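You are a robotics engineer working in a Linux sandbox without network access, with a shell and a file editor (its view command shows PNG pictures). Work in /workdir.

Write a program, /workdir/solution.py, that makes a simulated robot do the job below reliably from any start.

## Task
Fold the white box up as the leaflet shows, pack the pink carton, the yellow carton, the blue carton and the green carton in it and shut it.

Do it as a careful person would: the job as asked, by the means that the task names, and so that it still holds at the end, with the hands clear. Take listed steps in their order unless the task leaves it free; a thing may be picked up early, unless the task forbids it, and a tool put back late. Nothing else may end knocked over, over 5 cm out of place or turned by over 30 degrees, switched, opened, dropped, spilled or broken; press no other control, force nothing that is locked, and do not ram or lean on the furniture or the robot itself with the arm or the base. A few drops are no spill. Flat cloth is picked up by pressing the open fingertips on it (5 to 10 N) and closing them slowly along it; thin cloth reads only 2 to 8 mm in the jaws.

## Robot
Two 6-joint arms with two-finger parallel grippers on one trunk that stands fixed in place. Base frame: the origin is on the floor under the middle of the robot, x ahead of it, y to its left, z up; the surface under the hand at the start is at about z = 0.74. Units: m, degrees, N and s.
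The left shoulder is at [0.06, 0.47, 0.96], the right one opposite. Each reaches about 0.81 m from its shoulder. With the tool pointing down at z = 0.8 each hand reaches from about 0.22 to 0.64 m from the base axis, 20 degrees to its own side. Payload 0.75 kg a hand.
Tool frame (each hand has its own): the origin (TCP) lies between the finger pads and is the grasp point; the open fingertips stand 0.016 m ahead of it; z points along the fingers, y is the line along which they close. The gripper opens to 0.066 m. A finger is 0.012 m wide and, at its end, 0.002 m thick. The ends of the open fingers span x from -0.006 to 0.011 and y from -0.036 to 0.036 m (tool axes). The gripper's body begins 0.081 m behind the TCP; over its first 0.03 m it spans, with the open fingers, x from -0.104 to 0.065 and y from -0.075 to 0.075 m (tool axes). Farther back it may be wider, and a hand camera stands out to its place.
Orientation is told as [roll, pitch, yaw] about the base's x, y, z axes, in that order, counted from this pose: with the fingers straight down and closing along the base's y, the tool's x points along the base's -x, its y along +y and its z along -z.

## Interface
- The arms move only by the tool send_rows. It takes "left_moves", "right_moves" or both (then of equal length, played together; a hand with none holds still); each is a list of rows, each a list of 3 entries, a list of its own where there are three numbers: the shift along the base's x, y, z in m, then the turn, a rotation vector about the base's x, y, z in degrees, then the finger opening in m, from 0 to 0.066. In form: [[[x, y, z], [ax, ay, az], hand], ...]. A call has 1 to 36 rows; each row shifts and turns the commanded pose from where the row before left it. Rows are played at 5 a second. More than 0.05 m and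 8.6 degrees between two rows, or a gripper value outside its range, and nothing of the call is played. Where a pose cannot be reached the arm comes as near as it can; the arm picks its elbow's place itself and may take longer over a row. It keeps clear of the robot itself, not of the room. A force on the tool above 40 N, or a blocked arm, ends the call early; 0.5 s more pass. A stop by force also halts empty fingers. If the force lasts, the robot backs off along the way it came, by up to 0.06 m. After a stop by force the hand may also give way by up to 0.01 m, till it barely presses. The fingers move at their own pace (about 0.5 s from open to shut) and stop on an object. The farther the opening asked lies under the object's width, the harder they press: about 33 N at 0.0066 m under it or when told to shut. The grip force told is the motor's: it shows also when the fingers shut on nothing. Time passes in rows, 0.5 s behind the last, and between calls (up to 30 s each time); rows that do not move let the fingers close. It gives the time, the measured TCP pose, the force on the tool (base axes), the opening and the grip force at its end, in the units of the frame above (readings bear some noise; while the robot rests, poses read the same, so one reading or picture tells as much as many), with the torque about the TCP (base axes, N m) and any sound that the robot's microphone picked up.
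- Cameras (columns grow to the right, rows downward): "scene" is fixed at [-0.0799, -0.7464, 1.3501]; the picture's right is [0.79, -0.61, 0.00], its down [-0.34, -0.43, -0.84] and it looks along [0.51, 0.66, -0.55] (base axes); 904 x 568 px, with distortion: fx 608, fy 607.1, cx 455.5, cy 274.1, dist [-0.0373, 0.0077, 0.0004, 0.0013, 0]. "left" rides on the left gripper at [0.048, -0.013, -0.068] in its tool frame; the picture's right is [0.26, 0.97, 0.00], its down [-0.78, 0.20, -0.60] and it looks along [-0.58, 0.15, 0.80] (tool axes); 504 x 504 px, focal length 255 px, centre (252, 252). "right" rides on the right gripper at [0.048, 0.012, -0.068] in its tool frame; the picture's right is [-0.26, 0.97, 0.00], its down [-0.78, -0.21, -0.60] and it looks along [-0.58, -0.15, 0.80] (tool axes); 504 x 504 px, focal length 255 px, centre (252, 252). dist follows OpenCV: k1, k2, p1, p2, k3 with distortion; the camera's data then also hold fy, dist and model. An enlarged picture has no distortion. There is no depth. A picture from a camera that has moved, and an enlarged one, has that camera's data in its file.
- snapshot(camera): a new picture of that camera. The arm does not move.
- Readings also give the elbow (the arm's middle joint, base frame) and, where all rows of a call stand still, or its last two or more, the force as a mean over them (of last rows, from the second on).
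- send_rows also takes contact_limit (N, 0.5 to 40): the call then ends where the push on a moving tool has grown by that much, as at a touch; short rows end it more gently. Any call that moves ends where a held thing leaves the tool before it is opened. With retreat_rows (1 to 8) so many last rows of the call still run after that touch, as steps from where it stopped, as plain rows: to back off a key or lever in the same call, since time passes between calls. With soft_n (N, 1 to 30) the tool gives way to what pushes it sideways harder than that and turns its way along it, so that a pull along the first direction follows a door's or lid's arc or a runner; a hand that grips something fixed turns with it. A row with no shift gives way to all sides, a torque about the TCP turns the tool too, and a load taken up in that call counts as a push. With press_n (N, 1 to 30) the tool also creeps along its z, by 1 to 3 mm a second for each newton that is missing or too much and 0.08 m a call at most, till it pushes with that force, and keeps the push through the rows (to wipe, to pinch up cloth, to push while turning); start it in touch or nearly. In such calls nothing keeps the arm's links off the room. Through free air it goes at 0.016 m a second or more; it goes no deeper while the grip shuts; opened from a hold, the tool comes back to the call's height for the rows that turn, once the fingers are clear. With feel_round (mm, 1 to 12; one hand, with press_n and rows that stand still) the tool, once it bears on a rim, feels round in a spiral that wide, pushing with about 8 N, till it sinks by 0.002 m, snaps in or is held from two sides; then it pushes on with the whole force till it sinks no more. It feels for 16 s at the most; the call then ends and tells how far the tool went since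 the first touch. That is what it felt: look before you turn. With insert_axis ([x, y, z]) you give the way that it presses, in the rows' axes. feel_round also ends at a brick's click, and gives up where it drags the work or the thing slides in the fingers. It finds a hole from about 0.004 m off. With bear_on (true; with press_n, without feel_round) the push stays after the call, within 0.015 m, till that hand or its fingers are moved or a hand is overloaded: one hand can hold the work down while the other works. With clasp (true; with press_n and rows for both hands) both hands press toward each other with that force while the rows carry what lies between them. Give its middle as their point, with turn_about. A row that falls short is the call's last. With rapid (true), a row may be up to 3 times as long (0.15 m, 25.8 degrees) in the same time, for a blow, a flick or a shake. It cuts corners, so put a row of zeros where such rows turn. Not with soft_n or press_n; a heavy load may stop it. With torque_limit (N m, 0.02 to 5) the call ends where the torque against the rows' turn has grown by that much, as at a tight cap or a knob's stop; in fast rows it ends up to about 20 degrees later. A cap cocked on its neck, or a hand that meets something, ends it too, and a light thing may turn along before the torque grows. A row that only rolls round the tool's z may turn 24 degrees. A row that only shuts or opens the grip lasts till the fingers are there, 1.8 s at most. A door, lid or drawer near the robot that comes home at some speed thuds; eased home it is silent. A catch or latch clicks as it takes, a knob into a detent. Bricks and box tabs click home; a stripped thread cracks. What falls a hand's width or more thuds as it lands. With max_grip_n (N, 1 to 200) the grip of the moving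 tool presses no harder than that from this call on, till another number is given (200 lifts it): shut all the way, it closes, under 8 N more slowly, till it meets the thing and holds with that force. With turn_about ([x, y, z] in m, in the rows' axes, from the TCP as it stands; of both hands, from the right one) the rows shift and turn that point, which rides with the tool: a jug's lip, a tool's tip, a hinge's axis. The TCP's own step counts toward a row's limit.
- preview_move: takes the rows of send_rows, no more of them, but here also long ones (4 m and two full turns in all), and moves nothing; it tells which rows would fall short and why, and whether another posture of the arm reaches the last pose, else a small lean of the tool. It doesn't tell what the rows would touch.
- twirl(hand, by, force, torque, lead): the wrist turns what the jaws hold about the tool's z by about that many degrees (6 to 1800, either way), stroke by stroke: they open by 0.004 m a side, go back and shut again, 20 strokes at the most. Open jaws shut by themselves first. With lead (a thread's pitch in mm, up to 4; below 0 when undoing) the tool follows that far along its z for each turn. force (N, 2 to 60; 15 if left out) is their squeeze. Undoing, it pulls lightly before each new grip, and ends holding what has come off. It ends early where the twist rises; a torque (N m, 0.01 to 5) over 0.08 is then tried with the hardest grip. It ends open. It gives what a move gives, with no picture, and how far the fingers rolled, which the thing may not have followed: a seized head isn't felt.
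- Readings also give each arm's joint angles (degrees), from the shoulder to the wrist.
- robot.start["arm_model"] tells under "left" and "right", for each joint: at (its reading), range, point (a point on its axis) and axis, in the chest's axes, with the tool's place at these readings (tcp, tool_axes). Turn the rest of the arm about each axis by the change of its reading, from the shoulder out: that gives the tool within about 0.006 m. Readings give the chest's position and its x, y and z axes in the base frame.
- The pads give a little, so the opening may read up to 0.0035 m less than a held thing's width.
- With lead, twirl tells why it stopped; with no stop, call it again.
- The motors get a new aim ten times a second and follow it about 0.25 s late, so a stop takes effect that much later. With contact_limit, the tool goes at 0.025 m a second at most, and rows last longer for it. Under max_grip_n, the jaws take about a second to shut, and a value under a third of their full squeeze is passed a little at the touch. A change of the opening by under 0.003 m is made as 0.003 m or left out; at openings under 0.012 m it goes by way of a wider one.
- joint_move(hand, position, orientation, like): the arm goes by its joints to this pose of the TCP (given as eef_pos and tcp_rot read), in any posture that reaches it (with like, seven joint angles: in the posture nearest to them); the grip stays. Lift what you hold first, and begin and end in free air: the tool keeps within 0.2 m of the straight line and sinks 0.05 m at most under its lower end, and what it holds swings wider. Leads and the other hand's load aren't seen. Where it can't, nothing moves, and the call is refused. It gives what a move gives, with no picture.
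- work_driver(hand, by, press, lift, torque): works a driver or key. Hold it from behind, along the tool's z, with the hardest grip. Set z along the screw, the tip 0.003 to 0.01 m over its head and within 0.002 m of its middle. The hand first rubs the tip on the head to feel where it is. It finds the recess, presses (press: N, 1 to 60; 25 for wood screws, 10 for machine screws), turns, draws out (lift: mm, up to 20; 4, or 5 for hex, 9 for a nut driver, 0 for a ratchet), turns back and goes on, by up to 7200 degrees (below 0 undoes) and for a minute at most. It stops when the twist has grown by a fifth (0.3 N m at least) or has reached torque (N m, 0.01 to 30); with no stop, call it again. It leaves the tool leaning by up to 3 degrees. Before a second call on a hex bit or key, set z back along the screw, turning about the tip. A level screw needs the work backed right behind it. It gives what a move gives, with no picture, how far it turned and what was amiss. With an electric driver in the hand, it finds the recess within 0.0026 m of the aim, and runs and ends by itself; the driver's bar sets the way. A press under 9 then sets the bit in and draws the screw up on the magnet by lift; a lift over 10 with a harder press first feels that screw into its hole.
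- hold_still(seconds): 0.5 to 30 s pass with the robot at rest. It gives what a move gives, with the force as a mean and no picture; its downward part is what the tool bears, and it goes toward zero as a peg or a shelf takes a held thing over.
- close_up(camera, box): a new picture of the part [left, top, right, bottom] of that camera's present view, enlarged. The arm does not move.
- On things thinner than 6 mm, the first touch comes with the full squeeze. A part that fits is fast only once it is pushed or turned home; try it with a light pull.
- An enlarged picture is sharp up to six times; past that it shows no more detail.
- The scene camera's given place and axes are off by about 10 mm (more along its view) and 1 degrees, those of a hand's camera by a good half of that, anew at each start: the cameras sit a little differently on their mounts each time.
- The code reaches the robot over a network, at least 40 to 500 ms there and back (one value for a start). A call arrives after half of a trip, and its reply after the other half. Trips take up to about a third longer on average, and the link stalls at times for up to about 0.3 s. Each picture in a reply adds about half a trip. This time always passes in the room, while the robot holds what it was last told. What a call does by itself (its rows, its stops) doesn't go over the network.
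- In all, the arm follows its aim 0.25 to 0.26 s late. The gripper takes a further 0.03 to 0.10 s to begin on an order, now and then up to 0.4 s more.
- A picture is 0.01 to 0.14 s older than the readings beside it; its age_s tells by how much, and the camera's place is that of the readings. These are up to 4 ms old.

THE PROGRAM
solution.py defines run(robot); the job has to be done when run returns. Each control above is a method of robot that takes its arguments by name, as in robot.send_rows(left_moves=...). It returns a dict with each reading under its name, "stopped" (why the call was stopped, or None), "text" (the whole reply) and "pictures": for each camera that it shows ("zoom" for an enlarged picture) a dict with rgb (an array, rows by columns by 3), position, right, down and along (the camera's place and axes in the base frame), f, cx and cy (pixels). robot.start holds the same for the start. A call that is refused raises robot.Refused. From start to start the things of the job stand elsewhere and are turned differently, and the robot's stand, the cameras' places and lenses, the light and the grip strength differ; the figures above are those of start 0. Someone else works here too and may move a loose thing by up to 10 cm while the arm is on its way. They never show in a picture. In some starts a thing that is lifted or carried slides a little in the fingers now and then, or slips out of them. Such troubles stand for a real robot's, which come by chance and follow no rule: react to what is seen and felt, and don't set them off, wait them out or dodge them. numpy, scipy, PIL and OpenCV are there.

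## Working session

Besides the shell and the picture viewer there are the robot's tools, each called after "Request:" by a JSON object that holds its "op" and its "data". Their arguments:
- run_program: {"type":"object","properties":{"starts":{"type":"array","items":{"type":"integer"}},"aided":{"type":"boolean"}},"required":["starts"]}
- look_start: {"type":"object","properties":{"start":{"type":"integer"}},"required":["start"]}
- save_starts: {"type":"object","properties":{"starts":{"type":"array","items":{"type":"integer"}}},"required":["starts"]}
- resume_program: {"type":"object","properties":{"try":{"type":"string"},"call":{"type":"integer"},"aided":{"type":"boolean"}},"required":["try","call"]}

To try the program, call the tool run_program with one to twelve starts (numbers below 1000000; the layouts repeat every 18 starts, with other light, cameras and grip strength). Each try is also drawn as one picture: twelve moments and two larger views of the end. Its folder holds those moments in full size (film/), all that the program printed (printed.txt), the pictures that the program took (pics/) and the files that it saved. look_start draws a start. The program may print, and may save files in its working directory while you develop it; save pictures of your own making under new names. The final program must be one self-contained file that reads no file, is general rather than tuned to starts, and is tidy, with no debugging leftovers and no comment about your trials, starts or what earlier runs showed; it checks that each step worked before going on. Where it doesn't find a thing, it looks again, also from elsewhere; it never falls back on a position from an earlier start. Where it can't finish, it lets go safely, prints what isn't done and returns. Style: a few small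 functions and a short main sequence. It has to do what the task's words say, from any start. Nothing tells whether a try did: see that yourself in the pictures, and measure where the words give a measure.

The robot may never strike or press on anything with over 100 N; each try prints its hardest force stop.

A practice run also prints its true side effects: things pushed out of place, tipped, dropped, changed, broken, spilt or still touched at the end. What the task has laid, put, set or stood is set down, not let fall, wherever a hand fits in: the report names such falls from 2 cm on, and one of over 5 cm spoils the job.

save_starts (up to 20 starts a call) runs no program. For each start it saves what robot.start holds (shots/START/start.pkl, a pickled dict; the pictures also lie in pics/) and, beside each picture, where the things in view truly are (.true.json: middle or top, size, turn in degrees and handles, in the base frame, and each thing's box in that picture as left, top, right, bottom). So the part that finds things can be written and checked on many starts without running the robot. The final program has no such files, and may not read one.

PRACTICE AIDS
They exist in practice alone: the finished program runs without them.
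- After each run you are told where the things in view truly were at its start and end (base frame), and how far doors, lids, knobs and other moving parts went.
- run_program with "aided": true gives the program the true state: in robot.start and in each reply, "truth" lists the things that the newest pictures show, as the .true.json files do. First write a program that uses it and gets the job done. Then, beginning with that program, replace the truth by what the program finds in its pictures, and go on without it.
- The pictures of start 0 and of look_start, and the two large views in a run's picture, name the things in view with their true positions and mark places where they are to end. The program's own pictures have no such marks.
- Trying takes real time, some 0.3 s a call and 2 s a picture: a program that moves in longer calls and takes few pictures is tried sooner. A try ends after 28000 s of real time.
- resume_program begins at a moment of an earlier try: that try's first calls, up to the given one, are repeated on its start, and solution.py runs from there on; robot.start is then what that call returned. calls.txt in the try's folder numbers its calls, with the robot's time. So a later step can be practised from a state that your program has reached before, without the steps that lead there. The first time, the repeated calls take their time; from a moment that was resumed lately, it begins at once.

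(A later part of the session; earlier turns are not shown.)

```bash
cd /workdir && cat src/b_cell.py src/b_room.py
```

```text
Crease = namedtuple('Crease', 'name low high')  # a crease whose angle is known to lie in this range only
PARK = {'left': Pose(np.array([300., 300, 950]), pointing_down(level(50)), OPEN),
        'right': Pose(np.array([310., -420, 950]), pointing_down(level(90)), OPEN)}


class Cell:
    """The robot's two arms, and what it knows of the box and of the things round it."""

    def __init__(self, robot):
        self.robot = robot
        self.reply = robot.hold_still(seconds=0.5)
        self.left, self.right = self.arms = [Arm(hand, self.reply) for hand in ('left', 'right')]
        self.mounts, self.obstacles, self.bad_places, self.table_edge, self.cartons = {}, [], [], 0, {}
        self.clicks, self.sight, self.fit = 0, None, None
        self.tallest = 55  # how high the card may stand, whatever the estimate says
        self.x = np.zeros(JITTER.stop)
        self.x[CENTRE], self.x[YAW] = (370, -190, 740), 180
        self.covariance = np.diag(np.square(ARM_SPREAD * 2 + [1, 1, 2, 1] + [0.2] * 14 + JITTER_SPREAD))

    def at(self, x, y, z=0.0):
        """A point of the box's axes in the robot's."""
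        return self.x[CENTRE] + self.way(x, y, z)

    def way(self, x, y, z=0.0):
        return turn(Z * self.x[YAW]) @ np.array([x, y, z], float)

    def angle(self, name):
        return self.x[angle_index(name)]

    def rims(self):
        return rim_points(*place_panels(self.x[CENTRE], self.x[YAW], self.x[ANGLES]), slice(None, None, 9))

    def sweep(self, crease):
        """Points that the card passes when this crease is folded."""
        k = np.flatnonzero(np.isin(RIM_PANEL, carried_by([crease])))[::9]
        return np.vstack([rim_points(*place_panels(x[CENTRE], x[YAW], x[ANGLES]), k)
                          for x in (bent(self.x, crease, angle) for angle in (15, 35, 60, 90))])

    def expect(self, angles, spread):
        for name, angle in angles.items():
            self.forget(angle_index(name), spread)
            self.x[angle_index(name)] = angle

    def forget(self, index, spread):
        for i, s in np.broadcast(np.arange(len(self.x))[index], spread):
            self.covariance[i], self.covariance[:, i] = 0, 0
            self.covariance[i, i] = s * s

    def clearance(self, points):
        """How far these points are from the things that stand about."""
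        return reduce(np.minimum, (reduce(np.maximum, (points @ normal - distance for normal, distance in planes))
                                   for planes in self.obstacles), np.full(points.shape[:-1], 200.))

    def room(self, arm, pose):
        """By about how much a pose could shift and still be taken; one that presses needs the table under it."""
        middles, radii = hand_balls(pose)
        on_table = pose.p[..., 0] + pose.R[..., 0, 1] * pose.finger * pose.gap / 2 - self.table_edge
        free = np.minimum(self.clearance(middles), off_platform(middles - arm.misreading()))
        return np.min([reach_to_spare(arm.hand, pose), (free - radii).min(-1), on_table + 200 * (not pose.press.any())], 0)

    def other(self, arm):
        return self.left if arm is self.right else self.right

    def note(self, reply):
        self.reply = reply
        self.clicks += reply['text'].count('click')
        for arm in self.arms:
            arm.read(reply)

    def wait(self, seconds):
        self.note(self.robot.hold_still(seconds=seconds))

    def send(self, arm, steps, **options):
        """Send the rows for these steps; gives the steps that are left if the hand's grip on something is lost."""
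        rows, owners = [], []
        for k, (offset, spin, gap) in enumerate(map(arm.row, steps)):
            n = 1 + int(max(np.linalg.norm(offset) / 0.048, np.linalg.norm(spin) / 8.3))
            rows += [[(offset / n).tolist(), (spin / n).tolist(), gap]] * n
            owners += [k] * n
        for i in range(0, len(rows), 36):
            self.note(self.robot.send_rows(**{arm.hand + '_moves': rows[i:i + 36]}, **options))
            if self.reply['stopped'] or 'out of reach' in self.reply['text']:
                row = re.search(r'row (\d+)', self.reply['stopped'] or '')
                self.recover(arm)
                return steps[owners[min(i + int(row[1]) - 1 if row else i, len(rows) - 1)]:]
        return []

    def move(self, arm, poses, shift=28, angle=5.5, carrying=False, **options):
        """Go through these poses; a hand that is carrying something stops if it loses it. Tells if it got through."""
        for _ in range(1 if carrying else 6):
            poses = self.send(arm, arm.steps(poses, shift, angle), **options)
            if not poses:
                return True
        return False

    def recover(self, moved):
        """A stop ends what both arms were told. If only a grip was lost, the other hand presses again."""
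        stopped, other = self.reply['stopped'], self.other(moved)
        holding = other.goal()
        for arm in self.arms if stopped else [moved]:
            arm.restart(arm.last.gap)
        if not stopped or 'held thing' not in stopped:
            raise Stopped(f'the {moved.hand} hand cannot get where it is needed')
        if holding.press.any():
            self.move(other, [holding] * 2)

    def travel(self, arm, pose, margin=15, carrying=False):
        """Up over the box, across by the joints, and down to a pose in free air."""
        def above(step, height):
            middles, radii = hand_balls(step)
            return step._replace(p=step.p + Z * max(0, height - (middles[:, 2] - radii).min()), press=np.zeros(3))

        def path(height):
            start, end = above(arm.goal(), height), above(pose, height)
            q0, q1 = inverse(arm.hand, start.p, start.R, arm.want), inverse(arm.hand, end.p, end.R)
            return [start] + [above(Pose(*forward(arm.hand, q), pose.gap), height)
                              for q in np.linspace(q0, q1, int(abs(q1 - q0).max() / 12) + 2)[1:]]

        lowest = max(self.rims()[:, 2].max(), self.x[CENTRE][2] + self.tallest) + margin
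        across = max(map(path, lowest + np.array([0, 30, 60])),
                     key=lambda steps: min([8] + [self.room(arm, step) for step in steps[1:-1]]))
        kept = self.move(arm, across + [pose], shift=38, angle=7, carrying=carrying)
        if kept:
            arm.trim()
        return kept

    def park(self, arm):
        if np.linalg.norm(arm.goal().p - PARK[arm.hand].p) > 60:
            self.travel(arm, PARK[arm.hand])

    def view(self, arm, picture=None):
        picture = picture or self.robot.snapshot(camera=arm.hand)['pictures'][arm.hand]
        known = self.mounts.get(arm.hand)
        if not known or known.misfit > 3.5 and arm.opening > OPEN - 1:
            self.mounts[arm.hand] = min(filter(None, [known, find_mount(arm, picture)]), key=lambda m: m.misfit)
        return View(arm.hand, arm.q, self.mounts[arm.hand], self.x, self.other(arm).pose(), picture)

    def doubts(self, shift, angle, crease):
        """The estimate's covariance, if the box may have moved so far and this crease was bent."""
        variance = np.zeros(len(self.x))
        variance[PLACE] = np.square([shift, shift, angle]) / 4
        for i in carried_by([name for name in NAMES[1:] if self.angle(name) > 20]):
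            variance[angle_index(NAMES[i])] = 4
        if crease:
            variance[angle_index(crease.name)] = (crease.high - crease.low) ** 2 / 4
        return self.covariance + np.diag(variance)

    def look(self, arm, shift=24, angle=8, crease=None, moved=True, least=0.55, picture=None):
        """Take a picture, seek the box within `shift` and `angle` of its place, and tell whether it was found."""
        self.x[JITTER] = 0
        self.forget(JITTER, JITTER_SPREAD)
        self.sight = self.view(arm, picture)
        self.fit = self.sight.search(self.x, self.doubts(shift * moved, angle * moved, crease), shift, angle, crease)
        if self.fit.share < least or crease and not shows_crease(self.fit, crease.name):
            return False
        self.adopt_fit()
        return True

    def adopt_fit(self):
        self.x, self.covariance = self.fit.x, self.fit.covariance
        for arm in self.arms:
            arm.offset = self.x[ARM_PART[arm.hand]][:6].copy()

    def confirm(self, arm):
        """Look at the box from just above where the hand is about to work."""
        if not self.look(arm, 7, 2, least=0.42):
            raise Failed('the box is not where it was')

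    def most_telling(self, arm, poses, covariance, wanted, guesses):
        """Those poses that have room, in the order of the doubt that a picture from there would leave."""
        other, choices = self.other(arm).pose(), []
        for pose in poses:
            if self.room(arm, pose) > 8 and between_hands(pose, other) > 35:
                q = inverse(arm.hand, pose.p, pose.R)
                view = View(arm.hand, q - arm.offset, self.mounts[arm.hand], self.x, other)
                doubt = max(view.doubt_left(x, covariance, wanted) for x in guesses)
                choices.append((doubt + abs(q - arm.q).max() / 100, pose))
        return [pose for _, pose in sorted(choices, key=lambda choice: choice[0])]

    def viewpoints(self, arm, point, height, crease):
        wanted = PLACE + [angle_index(crease.name)] * 2 if crease else PLACE
        guesses = [bent(self.x, crease.name, a) for a in np.linspace(crease.low, crease.high, 3)] if crease else [self.x]
        axes = [turn(Z * spin) @ pointing_down(unit(arm.goal().R[:, 1] * [1, 1, 0])) for spin in (0, 70, -70)]
        poses = [Pose(self.at(*point, max(height, self.tallest + 25)) + R[:, 0] * 30 + (dx, dy, 0), R, OPEN)
                 for R, dx, dy in product(axes, (-80, 0, 80), (-80, 0, 80))]
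        return self.most_telling(arm, poses, self.doubts(20, 6, crease), wanted, guesses)

    def inspect(self, point=(0, 0), shift=20, angle=6, crease=None):
        """Look at this point of the box; then from elsewhere and more widely, till a fit is good or two agree."""
        wanted, doubtful = PLACE + ([angle_index(crease.name)] if crease else []), []
        for height, rank in ((160, 0), (190, 2), (230, 0), (230, 4), (260, 8)):
            poses = self.viewpoints(self.right, point, height, crease)
            if poses:
                self.travel(self.right, poses[min(rank, len(poses) - 1)])
                if self.look(self.right, shift, angle, crease):
                    return
                if self.fit.share > 0.35:
                    if any(abs(self.fit.x - x)[wanted].max() < 4 for x in doubtful):
                        return self.adopt_fit()
                    doubtful.append(self.fit.x)
                shift, angle = min(shift * 2.5, 130), min(angle * 2.5, 40)
                crease = crease and crease._replace(low=max(0, crease.low - 25), high=min(120, crease.high + 15))
            point = np.multiply(point, 0.6)
        raise Failed('the box is lost from sight')

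    def hands_off(self):
        """Let go of whatever the hands hold, and lift them clear."""
        for arm in self.arms:
            for _ in range(3):
                try:
                    pose = arm.pose()._replace(gap=min(OPEN, arm.opening + 14))
                    if pose.p[2] < self.x[CENTRE][2] + 150:
                        self.move(arm, [pose, pose, pose._replace(p=pose.p - pose.R[:, 2] * 45 + Z * 25)],
                                  shift=12, max_grip_n=200)
                    self.park(arm)
                    break
                except Stopped:
                    self.wait(1)

    def repeat(self, stroke, done, tries, what, crease=None):
        """Make a stroke till its work is done; after a mishap, let go and look at the box afresh."""
        for _ in range(tries):
            if done():
                return
            before = crease and self.angle(crease)
            try:
                stroke()
                if crease and self.angle(crease) < min(before + 2, 70):
                    self.bad_places.append(self.x[PLACE])
            except Failed as mishap:
                print(f'Trying again: {mishap}.')
                self.bad_places.append(self.x[PLACE])
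                self.hands_off()
                self.inspect(np.multiply(PANELS[crease].crease, 0.6) if crease else (0, 0), 45, 12,
                             Crease(crease, 0, 115) if crease else None)
        if not done():
            raise Failed(what)


# ---------------------------------------------------------------- the table, and where on it the box has room

TABLE_GRID = np.stack(np.meshgrid(np.arange(200, 700, 4.), np.arange(-720, 400, 4.), indexing='ij'), -1)
PLACES = np.array(list(product(range(250, 481, 10), range(-320, -19, 10), range(140, 221, 8))), float)
SIDES = 'left side', 'right side'
DEPTH_NEEDED = 528


def carton_colours(rgb):
    """For each carton, in the order of packing, the pixels that have its colour."""
    red, green, blue = np.moveaxis(np.log(cv2.GaussianBlur(rgb, (0, 0), 0.8) + np.float32(12)), -1, 0)
    u, v, lit = red - green, blue - green, rgb.max(-1) > 40
    return {'pink': lit & (u + v > 0.14) & (u > 0.1), 'yellow': lit & (2.2 * u + v < -0.22) & (u > -0.04),
            'blue': lit & (v - u > 0.22) & (v > -0.02), 'green': lit & (u < -0.1) & (v < 0.6 * u)}


def find_footprints(cell, views):
    """The outlines of what is lighter or browner than the table, and whether each is the low board with the cartons."""
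    points, raster = np.insert(TABLE_GRID, 2, cell.x[CENTRE][2], -1), np.zeros(TABLE_GRID.shape[:2], np.uint8)
    blank, votes, coloured = raster.copy(), np.zeros(raster.shape), np.zeros((4, *raster.shape), bool)
    for panel in PANELS.values():
        corners = np.array([cell.at(*corner)[:2] for corner in panel.outline]) - TABLE_GRID[0, 0]
        cv2.fillPoly(blank, [np.int32(corners[:, ::-1] / 4 + 0.5)], 1)
    open_table = (cv2.dilate(blank, np.ones((5, 5))) == 0) & (points[..., 0] > cell.table_edge)
    for view in views:
        camera = view.camera(cell.x)
        uv = np.float32(pixels(camera, points))
        shown = open_table & view.shows(uv) & (np.linalg.norm(points - camera.eye, axis=-1) < 620)
        rgb = cv2.remap(cv2.blur(view.rgb, (3, 3)), uv[..., 0], uv[..., 1], cv2.INTER_LINEAR)
        if shown.sum() > 1500:
            red, warmth = rgb[..., 0], (rgb[..., 0] + 8.) / (rgb[..., 2] + 8.)
            table = np.percentile(red[shown], 35)
            wooden = (red > 0.9 * table) & (warmth > 1.17 * np.median(warmth[shown]))
            votes += shown * ((red > 1.45 * table) + 3 * wooden - 0.42)
            coloured |= shown & list(carton_colours(rgb).values())
    mask = cv2.morphologyEx(np.uint8(votes > 0), cv2.MORPH_OPEN, np.ones((3, 3)))
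    for contour in cv2.findContours(mask, cv2.RETR_EXTERNAL, cv2.CHAIN_APPROX_SIMPLE)[0]:
        if cv2.contourArea(contour) > 100:
            hull = cv2.approxPolyDP(cv2.convexHull(contour, clockwise=True), 1, True)[:, 0]
            areas = (cv2.fillPoly(raster.copy(), [hull], 1) & coloured).sum((1, 2))
            yield hull[:, ::-1] * 4 + TABLE_GRID[0, 0], (areas > 15).sum() > 1


def planes_round(outline, low, table):
    """Planes that enclose a thing: they lean back like the leaflet, whose ends are seen less surely than its foot."""
    normals, distances = (v[2:] for v in bounds(outline))
    distances = distances + 2 + 25 * normals[:, 1] ** 2 * (not low)
    return [((normal + Z * 0.6) / 1.17, (distance + 0.6 * table) / 1.17)
            for normal, distance in zip(normals, distances)] + [(Z, table + 33)] * int(low)


def unseen_corner(cell):
    """Planes round the table's far right corner, beyond the box, of which the cameras see too little to go there."""
    x, y, _ = cell.rims().T
    return [(-X, -400), (Y, y[x > 385].min(initial=-520) - 10), (Z, cell.x[CENTRE][2] + 125)]


def nudge_back(cell, outline):
    """Where the leaflet leaves too little depth for the box, push it back a little; gives the shift."""
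    edges = np.roll(outline, -1, 0) - outline
    foot = edges[:, 1].argmin()
    middle, way = outline[foot] + edges[foot] / 2, atan2(edges[foot, 0], -edges[foot, 1])
    shift = min(DEPTH_NEEDED - middle[0], 24)
    if shift < 8 or edges[foot, 1] > -200 or abs(way) > 25:
        return 0
    poses = [Pose(np.array([*middle, cell.x[CENTRE][2] + z]) + level(way) * ahead, leaning_toward(way, 28), 0)
             for ahead, z in ((-25, 40), (-12, 10), (shift - 2, 10), (-12, 25))]
    cell.travel(cell.right, poses[0])
    cell.move(cell.right, poses[1:], shift=6)
    cell.park(cell.right)
    log('NUDGE', middle, way, shift)
    return heading(way) * shift


def calibrate(cell, arm):
    """Look at the flat blank in several postures, which tells how far the arm's joints are from their readings."""
    views, wanted = [], [*range(JITTER.stop)[ARM_PART[arm.hand]][:6], CENTRE.stop - 1]
    for rank in range(8):
        poses = []
        for y, height, spin, lean in product((-200, -70, 70, 200, 320), (90, 160), (-110, -55, 0, 55, 110), (0, 25)):
            out = (cell.at(0, y) - SHOULDER[arm.hand]) * [1, 1, 0]
            across, too_far = unit(np.cross(Z, out)), max(0, np.linalg.norm(out) - 550 - 3.6 * lean)
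            R = turn(across * -lean) @ turn(Z * spin) @ pointing_down(across)
            if too_far < 130:
                poses.append(Pose(cell.at(0, y, height) - unit(out) * too_far, R, OPEN))
        poses = cell.most_telling(arm, poses, cell.covariance, wanted, [cell.x])
        if not poses:
            raise Failed(f'the box is out of the {arm.hand} hand\'s reach')
        cell.travel(arm, poses[min(2 * (rank - len(views)), len(poses) - 1)])
        if cell.look(arm, 30, 8, moved=False):
            views.append(cell.sight)
            if len(views) == 4:
                return views
        else:
            cell.park(arm)
            cell.inspect((0, 60), 45, 12)
            cell.park(cell.right)
    raise Failed('the box cannot be made out')


def survey(cell):
    """Find the box, the arms' errors and what stands near."""
    pictures = cell.robot.start['pictures']
    cell.view(cell.left, pictures['left'])
    if not cell.look(cell.right, 160, 180, picture=pictures['right']):
        for y in (-140, -60, -220):
            cell.travel(cell.right, Pose(np.array([360., y, 1000]), pointing_down(X), OPEN))
            if cell.look(cell.right, 160, 180):
                break
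        else:
            raise Failed('the box is not to be seen')
    cell.table_edge = min(cell.at(x, 0)[0] for x in (-149.5, 149.5)) - 15
    views = []
    for arm, lookouts in ((cell.right, ((330, -380, 90), (330, -170, 90))), (cell.left, ((330, 40, 90), (400, 260, 20)))):
        cell.park(cell.other(arm))
        views += calibrate(cell, arm)
        for x, y, across in lookouts:
            cell.travel(arm, Pose(np.array([x, y, 990.]), pointing_down(level(across)), OPEN))
            views.append(cell.view(arm))
    cell.park(cell.left)
    cell.obstacles.append(unseen_corner(cell))
    for outline, low in find_footprints(cell, views):
        cell.obstacles.append(planes_round(outline + (0 if low else nudge_back(cell, outline)), low, cell.x[CENTRE][2]))


def along_with_box(cell, places, points):
    """Where these points come to if the box goes to each of these places, and how they turn."""
    Rs = Rotation.from_euler('z', places[:, 2:] - cell.x[YAW], degrees=True).as_matrix()
    return (points - cell.x[CENTRE]) @ Rs.swapaxes(1, 2) + np.insert(places[:, :2], 2, cell.x[CENTRE][2], 1)[:, None], Rs


def room_at(cell, places, paths):
    """The room that the hands would have on these paths (an arm and its poses) with the box at each of these places."""
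    rooms = []
    for arm, *poses in paths:
        points, Rs = along_with_box(cell, places, np.array([pose.p for pose in poses]))
        poses = [pose._replace(p=points[:, i], R=Rs @ pose.R) for i, pose in enumerate(poses)]
        wrist_wraps = abs(np.diff([inverse(arm.hand, pose.p, pose.R) for pose in poses], axis=0)) > 180
        rooms += [cell.room(arm, pose) for pose in poses] + [np.where(wrist_wraps.any((0, 2)), -40, 60)]
    return np.min(rooms, 0)


def card_room(cell, places, points):
    """The room that these points of the card would have with the box at each of these places."""
    points = along_with_box(cell, places, points)[0]
    return np.minimum(cell.clearance(points), off_platform(points)).min(-1) + 4


def discounted(cell, places, rooms):
    """These rooms as far as they count: up to what is ample, and less where things went wrong before."""
    return np.minimum(rooms, 24) - 6 * sum((abs(places - bad) < (25, 25, 9)).all(1) for bad in cell.bad_places) ** 2


def grip_from_above(x, name, point, side):
    """Place and axes of a hand that holds a side wall or an ear at this point of the blank."""
    (Rs, shifts), k = place_panels(x[CENTRE], x[YAW], x[ANGLES]), NAMES.index(name)
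    across, down = Rs[k][:, 2] * side, Rs[k][:, 0] * -np.sign(point[0])
    return Rs[k] @ (*point, 0) + shifts[k], np.column_stack([np.cross(across, down), across, down])


def handles(cell):
    """The ways of moving the box: by a raised side wall, or else with the fingertips on its base."""
    grips = [Pose(*grip_from_above(cell.x, name, (np.sign(PANELS[name].crease[0]) * 132, y), side), 30)
             for name, y, side in product(SIDES, (20, -45), (1, -1))
             if cell.angle(name) > 55 and (y < 0 or cell.angle('back wall') < 20)]
    return grips or [Pose(cell.at(x, 20, CARD), pointing_down(cell.way(0, side)), OPEN, -Z * 14)
                     for x, side in product((-60, 60), (1, -1))]


def best_move(cell, places, rooms):
    """The handle and the place, out of these, that give most room for the least way; and that room."""
    here, arm = cell.x[PLACE], cell.right
    way = np.column_stack([places[:, :2] - here[:2], wrap(places[:, 2] - here[2])])
    cost = 0.02 * np.hypot(way[:, 0], way[:, 1]) + 0.06 * abs(way[:, 2])
    rooms = np.minimum(rooms, places[:, 0] - cell.table_edge - 30)
    for part, allowance in ((1, 0), (0.65, 10), (0.3, 20)):
        rooms = np.minimum(rooms, card_room(cell, here + way * part, cell.rims()) + allowance)
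    choices = []
    for grip in handles(cell):
        with_grip = np.minimum(rooms, np.minimum(room_at(cell, places, [(arm, grip)]), cell.room(arm, grip)) * 4)
        with_grip = np.where(abs(way[:, 2]) > (5 if grip.press.any() else 50), -np.inf, discounted(cell, places, with_grip))
        score = with_grip - cost
        choices.append((score.max(), grip, (here + way)[score.argmax()], with_grip[score.argmax()]))
    return max(choices, key=lambda choice: choice[0])[1:]


def slide_box(cell, grip, place):
    """Take the box by this handle and slide it over the table to another place."""
    arm, start = cell.right, cell.x[PLACE]
    count = int(max(np.linalg.norm(place[:2] - start[:2]) / 12, abs(place[2] - start[2]) / 3)) + 2
    points, Rs = along_with_box(cell, np.linspace(start, place, count), grip.p[None])
    path = [grip._replace(p=p, R=R @ grip.R, gap=OPEN * grip.press.any()) for p, R in zip(points[:, 0], Rs)]

    def lifted(pose, rise, gap):
        return Pose(pose.p - pose.R[:, 2] * rise, pose.R, gap)

    cell.park(cell.left)
    cell.travel(arm, lifted(grip, 50, OPEN))
    cell.confirm(arm)
    cell.move(arm, [lifted(grip, rise, grip.gap) for rise in (25, 0)], shift=12)
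    cell.move(arm, path[:1], max_grip_n=20)
    cell.move(arm, path, shift=15)
    cell.x[PLACE] = place
    cell.move(arm, [lifted(path[-1], rise, grip.gap) for rise in (0, 0, 50)], max_grip_n=200)
    cell.inspect((0, 60), 36, 10)
    if (abs(cell.x[PLACE] - place) > (10, 10, 4)).any():
        cell.bad_places.append(place)


def make_room(cell, plans, crease):
    """Choose among the plans for folding a crease; if there is no room for any, slide the box to where there is."""
    def rooms_at(places):
        for_card = card_room(cell, places, cell.sweep(crease))
        return {key: np.minimum(room_at(cell, places, paths), for_card) for key, paths in plans().items()}

    covered = cell.angle('back wall') + cell.angle('lid') > 135  # the lid keeps the hand from the walls
    for moves in range(5):
        here = cell.x[PLACE][None]
        rooms = rooms_at(here)
        key = max(rooms, key=lambda key: min(rooms[key][0], 12))
        room = discounted(cell, here, rooms[key])[0]
        if room > 4 or moves == 4 or covered:
            break
        grip, place, room_there = best_move(cell, PLACES, np.max(list(rooms_at(PLACES).values()), 0))
        if room_there < room + 5:
            break
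        slide_box(cell, grip, place)
    return key


def turn_box_round(cell):
    """Turn the box some way toward having its front on the left, where both hands reach it."""
    places = PLACES[PLACES[:, 2] == 180] * [1, 1, 0] + Z * (cell.x[YAW] + np.clip(wrap(180 - cell.x[YAW]), -40, 40))
    slide_box(cell, *best_move(cell, places, 24)[:2])
```

```bash
cd /workdir && cat src/c_fold.py src/d_walls.py
```

```text
# ---------------------------------------------------------------- folding a flap with one hand

INNER, MIDDLE, OUTER = -1, 0, 1
# For each flap: the points of its crease where a hand may work, the best first, and its length.
FLAPS = {'left side': ([(-96.5, y) for y in (0, -60, 60)], 53), 'right side': ([(96.5, y) for y in (0, -60, 60)], 53),
         'left lid wing': ([(-92.2, y) for y in (222, 200)], 44.5), 'right lid wing': ([(92.2, y) for y in (222, 200)], 44.5),
         'lid flap': ([(x, 287.2) for x in (0, -50, 50)], 44.3), 'inner wall': ([(0, -141.5)], 52)}


class Section:
    """An upright plane through a line on the table, in which a hand works; x runs outward from the line."""

    def __init__(self, cell, arm, point, outward, side):
        self.arm, self.point, self.side = arm, point, side
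        self.origin, self.out = cell.at(*point), cell.way(*outward)
        self.axis = np.cross(Z, self.out)

    def pose(self, finger, x, z, lean, gap, press=0.0, pull=0.0, squeeze=0.0):
        """One fingertip at (x, z), the hand leaning outward by `lean`, pressing down with it and pulling inward."""
        R = turn(self.axis * lean) @ pointing_down(self.side * self.out)
        tip = self.origin + self.out * x + Z * z
        return Pose(tip - R[:, 1] * self.side * finger * gap / 2, R, gap, -Z * press - self.out * pull,
                    self.side * finger, squeeze)

    def tip(self, finger):
        pose = self.arm.pose()
        p = pose.p + pose.R[:, 1] * self.side * finger * pose.gap / 2 - self.origin
        return np.array([p @ self.out, p[2]])

    def lean(self):
        return turn_vector(self.arm.pose().R @ pointing_down(self.side * self.out).T) @ self.axis

    def most_roll(self, pin, wanted):
        """How far the hand can roll inward about its inner fingertip."""
        for roll in np.arange(0, wanted + 1, 3):
            if reach_to_spare(self.arm.hand, self.pose(INNER, pin, CARD, -roll, 55)) < -4:
                return max(roll - 3, 12)
        return wanted


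def set_after(bend):
    """The angle that a crease keeps after it was bent so far."""
    return max(0, 0.65 * (bend - 11))


def bend_for(angle):
    return angle / 0.65 + 11


def bend_by_finger(tip, lean, length):
    """How far a flap is bent by the outer finger, whose pad is toed in."""
    pad = np.array([sin(lean + 8), cos(lean + 8)])
    points = tip - (0, HALF_CARD) + pad * np.arange(0, 60, 0.25)[:, None]
    points = points[np.linalg.norm(points, axis=1) <= max(length, np.linalg.norm(points[0]))]
    return (atan2(points[:, 1], points[:, 0]) + np.degrees(HALF_CARD / np.linalg.norm(points, axis=1))).max()


def firmer(arm, press):
    """The press to ask for next, so that the force reads a safe way under the robot's limit."""
    return np.clip(press + 0.6 * (26 - np.linalg.norm(arm.force)), 6, 46)


def bear_down(cell, arm, pose):
    """Press with the hand in this pose, harder step by step; gives the press that it was last asked for."""
    press = 14
    cell.move(arm, [pose._replace(press=-Z * 2), pose._replace(press=-Z * press)])
    for _ in range(3):
        if arm.force[2] > 21:
            break
        press += min(14, 25 - arm.force[2])
        cell.move(arm, [pose._replace(press=-Z * press)])
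    return press


def straddle(cell, name):
    """Where to pin the card, and how wide to open the hand so that the outer fingertip just clears the flap."""
    angle, length = cell.angle(name), FLAPS[name][1]
    edge = max(length * cos(angle), 0) + HALF_CARD * sin(angle) + 3 + np.clip(angle / 10, 0, 2)
    pin = -4 if name == 'inner wall' else max(edge - OPEN, -49)
    return pin, min(OPEN, edge - pin + (12 if angle > 60 else 0))


def flap_plans(cell, name):
    arm, (pin, gap), plans = cell.right, straddle(cell, name), {}
    for point, side in product(FLAPS[name][0], (1, -1)):
        section = Section(cell, arm, point, PANELS[name].outward, side)
        plans[point, side] = [(arm, section.pose(INNER, pin, CARD, 2.8, gap, 20),
                               *(section.pose(INNER, pin, CARD, -roll, 45) for roll in (25, 42)[:1 + int(pin > -40)]))]
    return plans


def set_pin(cell, name):
    """Set the open hand down astride a flap, its inner fingertip pressing on the card and its outer on the table."""
    arm, (point, side) = cell.right, make_room(cell, lambda: flap_plans(cell, name), name)
    height = FLAPS[name][1] * sin(min(cell.angle(name), 90))
    section = Section(cell, arm, point, PANELS[name].outward, side)
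    cell.travel(arm, section.pose(INNER, straddle(cell, name)[0], height + 25, 2.8, OPEN))
    cell.forget(angle_index(name), 2)
    cell.confirm(arm)
    section, (pin, gap) = Section(cell, arm, point, PANELS[name].outward, side), straddle(cell, name)
    cell.move(arm, [section.pose(INNER, pin, z, 2.8, gap) for z in (height + 15, 8)], shift=12)
    arm.trim()
    press = bear_down(cell, arm, section.pose(INNER, pin, CARD, 2.8, gap))
    trace(cell, section, 'P%.0f' % press, name)
    return section, section.tip(INNER)[0], press


def let_go(cell, section, name, press, low, high):
    """Roll the hand upright and open it while it still pins the card; then lift it and look at the flap."""
    arm = section.arm
    cell.wait(1.5)
    lean, pin, gap, press = section.lean(), section.tip(INNER)[0], arm.opening, max(10, press * 0.45)
    count = int(max((OPEN - gap) / 5, abs(lean) / 6)) + 1
    cell.move(arm, [arm.goal()._replace(press=-Z * press)] + [
        section.pose(INNER, pin, CARD, lean * (1 - k), gap + (OPEN - gap) * k, press)
        for k in np.arange(1, count + 1) / count], shift=12, angle=7)
    cell.move(arm, [section.pose(INNER, pin, z, 0, OPEN) for z in (8, FLAPS[name][1] + 35)], shift=24, max_grip_n=200)
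    cell.inspect(section.point, crease=Crease(name, max(low, 0), high))


def peel(cell, name):
    """Pinch a flat flap by its cut edge, and roll the hand about the pin before the edge creeps off the finger."""
    section, pin, press = set_pin(cell, name)
    angle, length, press = cell.angle(name), FLAPS[name][1], firmer(section.arm, press)
    slope = atan2(length * sin(angle), length * cos(angle) - pin)

    def pinching(roll):
        gap = (np.sqrt(length ** 2 - (pin * sin(roll + slope)) ** 2) - pin * cos(roll + slope)) * cos(slope)
        return section.pose(INNER, pin, CARD, -roll, gap - 1 - roll / 30, press, 0, 6)

    rolls = np.arange(1, section.most_roll(pin, 45) + 1, 4)
    cell.move(section.arm, [pinching(roll) for roll in (-2.8, -2.8, -2.8, *rolls)], carrying=True, max_grip_n=10)
    trace(cell, section, 'peel', name)
    let_go(cell, section, name, press, angle - 8, 60)


def push_over(cell, name, bend):
    """Push a raised flap with the outer finger's pad up to this bend, leaning the hand after it."""
    section, pin, press = set_pin(cell, name)
    arm, angle, length, lean = section.arm, cell.angle(name), FLAPS[name][1], -2.8
    aim, roll, closed, reached = pin, section.most_roll(pin, 45 if pin > -40 else 27), 6, 0
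    narrowest = max(0, (HALF_CARD * (1 + cos(bend)) - pin * sin(bend)) / sin(bend - roll))
    for _ in range(24):
        before, earlier, press = arm.opening, reached, firmer(arm, press)
        gap = max(before - (min(closed, 8) if closed > 2 else 0), narrowest)
        pose = section.pose(INNER, aim, CARD, -lean, gap, press, 0, min(8, gap - narrowest + 1 + arm.grip / 5))
        grip = 22 if reached > 115 else 9 if closed > 2 else np.clip(11 - lean / 5, 3, 9)
        if not cell.move(arm, [pose] * (2 if lean < 0 else 1), angle=2.5, carrying=True, max_grip_n=grip):
            break
        slip, closed = section.tip(INNER)[0] - pin, before - arm.opening
        reached = bend_by_finger(section.tip(OUTER) - (min(slip, 0), 0), -lean, length)
        if reached > bend - 1.5 or (lean == roll and closed < 1 and reached < earlier + 1):
            break
        if lean > 15 and arm.force @ section.out < 13:
            aim = np.clip(aim - 0.7 * slip, pin - 14, pin + 2)
        lean = min(roll, max(lean, reached - 45) if closed > 2 else lean + 12)
    trace(cell, section, 'sw%.0f/%.0f/%.0f' % (reached, bend, press), name)
    let_go(cell, section, name, press, angle - 8, max(angle, set_after(reached + 25)) + 8)
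    return reached


def fold_flap(cell, name, low, high, limit=172):
    """Fold a flap, by no more than `limit`, till it stays between these angles."""
    bend, strokes_to_limit = min(bend_for((low + high) / 2), limit), 0

    def stroke():
        nonlocal bend, strokes_to_limit
        if cell.angle(name) < 24:
            return peel(cell, name)
        reached = push_over(cell, name, bend)
        strokes_to_limit += reached > limit - 9
        if reached > bend - 5:
            bend = min(max(bend, reached + ((low + high) / 2 - cell.angle(name)) / 0.65), limit)

    cell.repeat(stroke, lambda: cell.angle(name) >= low - 3 * strokes_to_limit, 14, f'the {name} is not folded', name)


# ---------------------------------------------------------------- the ears

EAR_BEND = 162


def leaning_out(cell, lean):
    """Axes of the left hand leaning out over the box's front, its fingers side by side along it."""
    return turn(cell.way(lean, 0)) @ pointing_down(cell.way(-1, 0))


def beside_ear(cell, name, rise=0.0, press=0.0):
    """The left hand's fingertips on the flat inner wall, away from this ear."""
    return Pose(cell.at(-55 * np.sign(PANELS[name].crease[0]), -176, CARD + rise), leaning_out(cell, 32), 50, -Z * press)


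def on_ear(cell, name, angle, side, gap, rise=0.0):
    """The hand on an ear's top edge; it draws the side wall inward, which would else be wedged outward."""
    point, wall = np.sign(PANELS[name].crease) * (130 + rise, 112.5), PANELS[name].parent
    x = bent(bent(cell.x, name, angle), wall, cell.angle(wall) + (angle - cell.angle(name)) / 20)
    return Pose(*grip_from_above(x, name, point, side), gap)


def ear_plans(cell, name):
    angles = np.linspace(cell.angle(name), EAR_BEND, 7)
    return {side: [(cell.left, beside_ear(cell, name, 0, 20)),
                   (cell.right, *(on_ear(cell, name, angle, side, 24) for angle in angles))] for side in (1, -1)}


def swing_ear(cell, name):
    """Take an ear by its top edge and swing it about its crease, while the left hand holds the box down."""
    left, right, side = cell.left, cell.right, make_room(cell, lambda: ear_plans(cell, name), name)
    start, rest = cell.angle(name), set_after(EAR_BEND) - 8

    def hold(angle, gap, rise=0.0):
        return on_ear(cell, name, angle, side, gap, rise)

    cell.travel(right, hold(start, OPEN, 50))
    cell.confirm(right)
    cell.travel(left, beside_ear(cell, name, 12))
    cell.move(left, [beside_ear(cell, name, 0, press) for press in (2, 22)])
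    cell.move(right, [hold(start, 24, rise) for rise in (30, 0)], shift=12)
    cell.move(right, [hold(start, 0)], max_grip_n=10)
    cell.move(right, [hold(angle, 0) for angle in np.linspace(start, EAR_BEND, 20)], angle=7)
    etrace(cell, right, name, hold(EAR_BEND, 0))
    cell.wait(2)
    cell.move(right, [hold(angle, 0) for angle in np.linspace(EAR_BEND, rest, 9)], angle=7)
    cell.move(right, [hold(rest, 16), hold(rest, 16), hold(rest, 16, 40)], max_grip_n=200)
    cell.move(left, [beside_ear(cell, name, rise) for rise in (0, 20)])
    cell.park(left)
    cell.inspect(np.multiply(PANELS[name].crease, 0.4), crease=Crease(name, start, 110))


def fold_ear(cell, name):
    cell.repeat(lambda: swing_ear(cell, name), lambda: cell.angle(name) > 83, 4, f'the {name} is not folded in', name)


# ---------------------------------------------------------------- the front wall

# The creases while the inner wall is held rolled in; as they spring back if it is let go; and with the tabs in.
ROLLED = {'front wall': 90, 'wall top': 45, 'inner wall': 125, 'left side': 88, 'right side': 88,
          'left front ear': 90, 'right front ear': 90}
SPRUNG = {'front wall': 51, 'wall top': 28, 'inner wall': 73}
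LOCKED = {'front wall': 89, 'wall top': 80, 'inner wall': 99}


def front_section(cell):
    return Section(cell, cell.left, (-52, -81.5), (0, -1), 1)


def on_base(cell, rise=0.0, press=0.0):
    """The right hand's fingertips on the base, the hand leaning out of the left one's way."""
    return Pose(cell.at(0, 25, CARD + 2 + rise), leaning_out(cell, -25), 14, -Z * press)


def on_inner_wall(cell, front, gap, reach=38):
    """The left hand holding the inner wall's edge, with the front wall at this angle."""
    slope = front + 5 + min(cell.angle('inner wall'), 85 - front)
    place = 60 * heading(front) + reach * heading(slope) + (0, HALF_CARD)
    return front_section(cell).pose(MIDDLE, *place, 90 - slope, gap)


def under_front_wall(cell, front, off=0.0):
    """The left hand's outer fingertip on the front wall's outer face, or so far out from it."""
    reach = 50 - cell.angle('wall top') / 4.5
    place = reach * heading(front) + HALF_CARD * heading(front - 90) + (off, HALF_CARD)
    return front_section(cell).pose(OUTER, *place, 30 + front / 3.1, OPEN, pull=0 if off else 3)


def rolling(section, angle, press=0.0, off=(0, 0)):
    """The left hand's inner fingertip on the inner wall at this angle from upright, its outer behind the front wall."""
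    inner = np.array([-2, 57]) + np.interp(angle, (58, 100), (35, 41)) * heading(90 + angle)
    x, z = np.array([2.5, min(46, inner[1])]) - inner
    return section.pose(INNER, *inner + off, atan2(-z, x), np.hypot(x, z), press)


def over_wall_top(cell, x, z, gap=0, press=0.0, y=-76):
    """The right hand over the front wall, leaning away from the left one."""
    return Pose(cell.at(x, y, z), turn(cell.way(0, 6)) @ leaning_out(cell, -6), gap, -Z * press)


def hold_base(cell, paths):
    """Make room for these paths of the hands, pin the base with the right one, and bring the left one near."""
    make_room(cell, lambda: {0: [(cell.right, on_base(cell, 0, 28))] + paths()}, 'front wall')
    cell.travel(cell.right, on_base(cell, 10))
    cell.move(cell.right, [on_base(cell, 0, press) for press in (2, 28)])
    cell.travel(cell.left, front_section(cell).pose(MIDDLE, 75, 125, 0, OPEN))
    if not cell.look(cell.left, 14, 3, least=0.42):
        raise Failed('the box is not where it was')


def push_front_wall(cell, start):
    cell.move(cell.left, [under_front_wall(cell, start - 6, 20)], shift=15)
    cell.move(cell.left, [under_front_wall(cell, front) for front in np.linspace(start - 2, 90, 5)], shift=7)
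    peek(cell, front_section(cell), 'f87')


def leave_front_wall(cell, crease):
    cell.park(cell.left)
    cell.move(cell.right, [cell.right.goal()._replace(p=cell.right.goal().p + Z * rise, press=np.zeros(3))
                           for rise in (0, 25)])
    cell.inspect((0, -70), crease=crease)


def raise_front_wall(cell):
    """Lift the front wall by the inner wall, till the outer fingertip fits under it and can push it upright."""
    left, start = cell.left, cell.angle('front wall')
    hold_base(cell, lambda: [(left, on_inner_wall(cell, 0, 40), on_inner_wall(cell, 52, 0),
                              under_front_wall(cell, 16, 20), under_front_wall(cell, 87))])
    if start < 20:
        cell.move(left, [on_inner_wall(cell, start, 40, reach) for reach in (70, 38)], shift=15)
        cell.move(left, [on_inner_wall(cell, start, 0)], max_grip_n=12)
        cell.move(left, [on_inner_wall(cell, front, 0) for front in np.linspace(start, 52, 5)], shift=7)
        peek(cell, front_section(cell), 'lift')
        cell.wait(0.5)
        cell.move(left, [on_inner_wall(cell, front, 0) for front in (40, 28)], shift=7)
        cell.move(left, [on_inner_wall(cell, 28, OPEN)] * 2 + [front_section(cell).pose(OUTER, 72, 25, 20, OPEN)],
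                  shift=15, max_grip_n=200)
    push_front_wall(cell, max(start, 22))
    cell.wait(1.5)
    cell.move(left, [under_front_wall(cell, 60, 8), under_front_wall(cell, 60, 45)], shift=12)
    leave_front_wall(cell, Crease('front wall', 0, 80))


def feel_front_wall(cell):
    """Press the front wall against the sides with the outer fingertip; gives the section through it as it is felt."""
    section = front_section(cell)
    cell.move(cell.left, [rolling(section, 42, off=(off, -3)) for off in (8, -11, -11)], shift=4, angle=4)
    peek(cell, section, 'felt')
    if cell.left.grip > 15:
        raise Failed('the inner wall is caught between the fingers')
    section.origin += section.out * section.tip(OUTER)[0]
    return section


def roll_inner_wall(cell):
    """Push the inner wall down into the box with the inner fingertip, while the outer backs the front wall."""
    def go(aim, force):
        cell.move(cell.left, [rolling(section, aim, force)], shift=5, angle=4)
        x, z = section.tip(INNER) - (-2, 57)
        peek(cell, section, '%d/%d' % (aim, force))
        return atan2(-x, z) % 360

    section = feel_front_wall(cell)
    cell.expect({'inner wall': 74}, 5)
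    angles, press = [go(aim, 0) for aim in (42, 58, 78, 98)], 8
    while cell.left.opening > 18:
        if len(angles) > 12 and angles[-1] < angles[-10] + 4:
            raise Failed('the inner wall does not roll in')
        angles.append(go(min(angles[-1] + 12, 168), press * (sin(angles[-1]) + 0.4 * (angles[-1] > 130))))
        press = min(28, press + 5 * (angles[-1] < angles[-2] + 6))
    cell.expect(SPRUNG, 5)


def press_tabs_home(cell):
    """Bear on the wall top with the right hand, while the left works the tabs over their slots till they click."""
    left, right, holding = cell.left, cell.right, cell.left.goal()
    cell.move(right, [on_base(cell), on_base(cell, 15), on_base(cell, 90), over_wall_top(cell, 75, 120, OPEN, y=-10),
                      over_wall_top(cell, 86, 115, OPEN, y=-40)])
    cell.expect(ROLLED, 3)
    cell.look(right, 12, 4, least=0.42)
    cell.expect(SPRUNG, 5)
    cell.move(right, [over_wall_top(cell, 86, 115, y=-40)] * 3 + [over_wall_top(cell, 80, 72)])
    right.trim()
    cell.move(right, [over_wall_top(cell, 80, 63)], shift=5)
    clicks, press = cell.clicks, bear_down(cell, right, over_wall_top(cell, 80, 57))
    for gap in (30, 0, 20, 30, 0, 20, 30, 0, 20):
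        press = firmer(right, press)
        cell.move(right, [over_wall_top(cell, 80, 57, 0, press + 4, -74.5)] * 2)
        cell.move(left, [holding._replace(gap=gap)] * 4, max_grip_n=28)
        peek(cell, front_section(cell), 'g%s' % gap); log('   right', (right.pose().p - cell.at(80, -76, 57)), right.force, press)
        if cell.clicks > clicks + 1 and gap:
            cell.expect(LOCKED, 1)
            return True
    return False


def level_wall_top(cell):
    """Drive the tabs all the way in, pressing nearly as hard as the robot allows."""
    arm = cell.right
    cell.travel(arm, over_wall_top(cell, 10, 68))
    press = bear_down(cell, arm, over_wall_top(cell, 10, 56))
    cell.expect({'wall top': 89, 'inner wall': 91}, 1)
    for _ in range(7):
        missing = 34 - np.linalg.norm(arm.force)
        if missing < 2:
            break
        press = min(press + min(missing, 10), 70)
        cell.move(arm, [over_wall_top(cell, 10, 56, 0, press)] * 2)
    peek(cell, front_section(cell), 'second'); log('   right', press, arm.force)
    cell.move(arm, [over_wall_top(cell, 10, z) for z in (57, 80)])
    cell.inspect((0, -70), crease=Crease('front wall', 35, 92))


def lock_front_wall(cell):
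    """Push the front wall upright, roll the inner wall in and press its tabs into their slots."""
    left, right, start = cell.left, cell.right, min(cell.angle('front wall'), 50)
    hold_base(cell, lambda: [(right, over_wall_top(cell, 86, 115, OPEN, y=-40), over_wall_top(cell, 80, 57, 30, 26)),
                             (left, under_front_wall(cell, start - 6, 20),
                              *(rolling(front_section(cell), angle) for angle in (42, 150)))])
    push_front_wall(cell, start)
    roll_inner_wall(cell)
    gap = 26 if press_tabs_home(cell) else OPEN
    holding = left.goal()._replace(gap=gap, press=np.zeros(3))
    cell.move(left, [holding._replace(p=holding.p + Z * rise) for rise in (0, 0, 3, 100)], shift=12, max_grip_n=200)
    leave_front_wall(cell, Crease('front wall', 35, 92))
```

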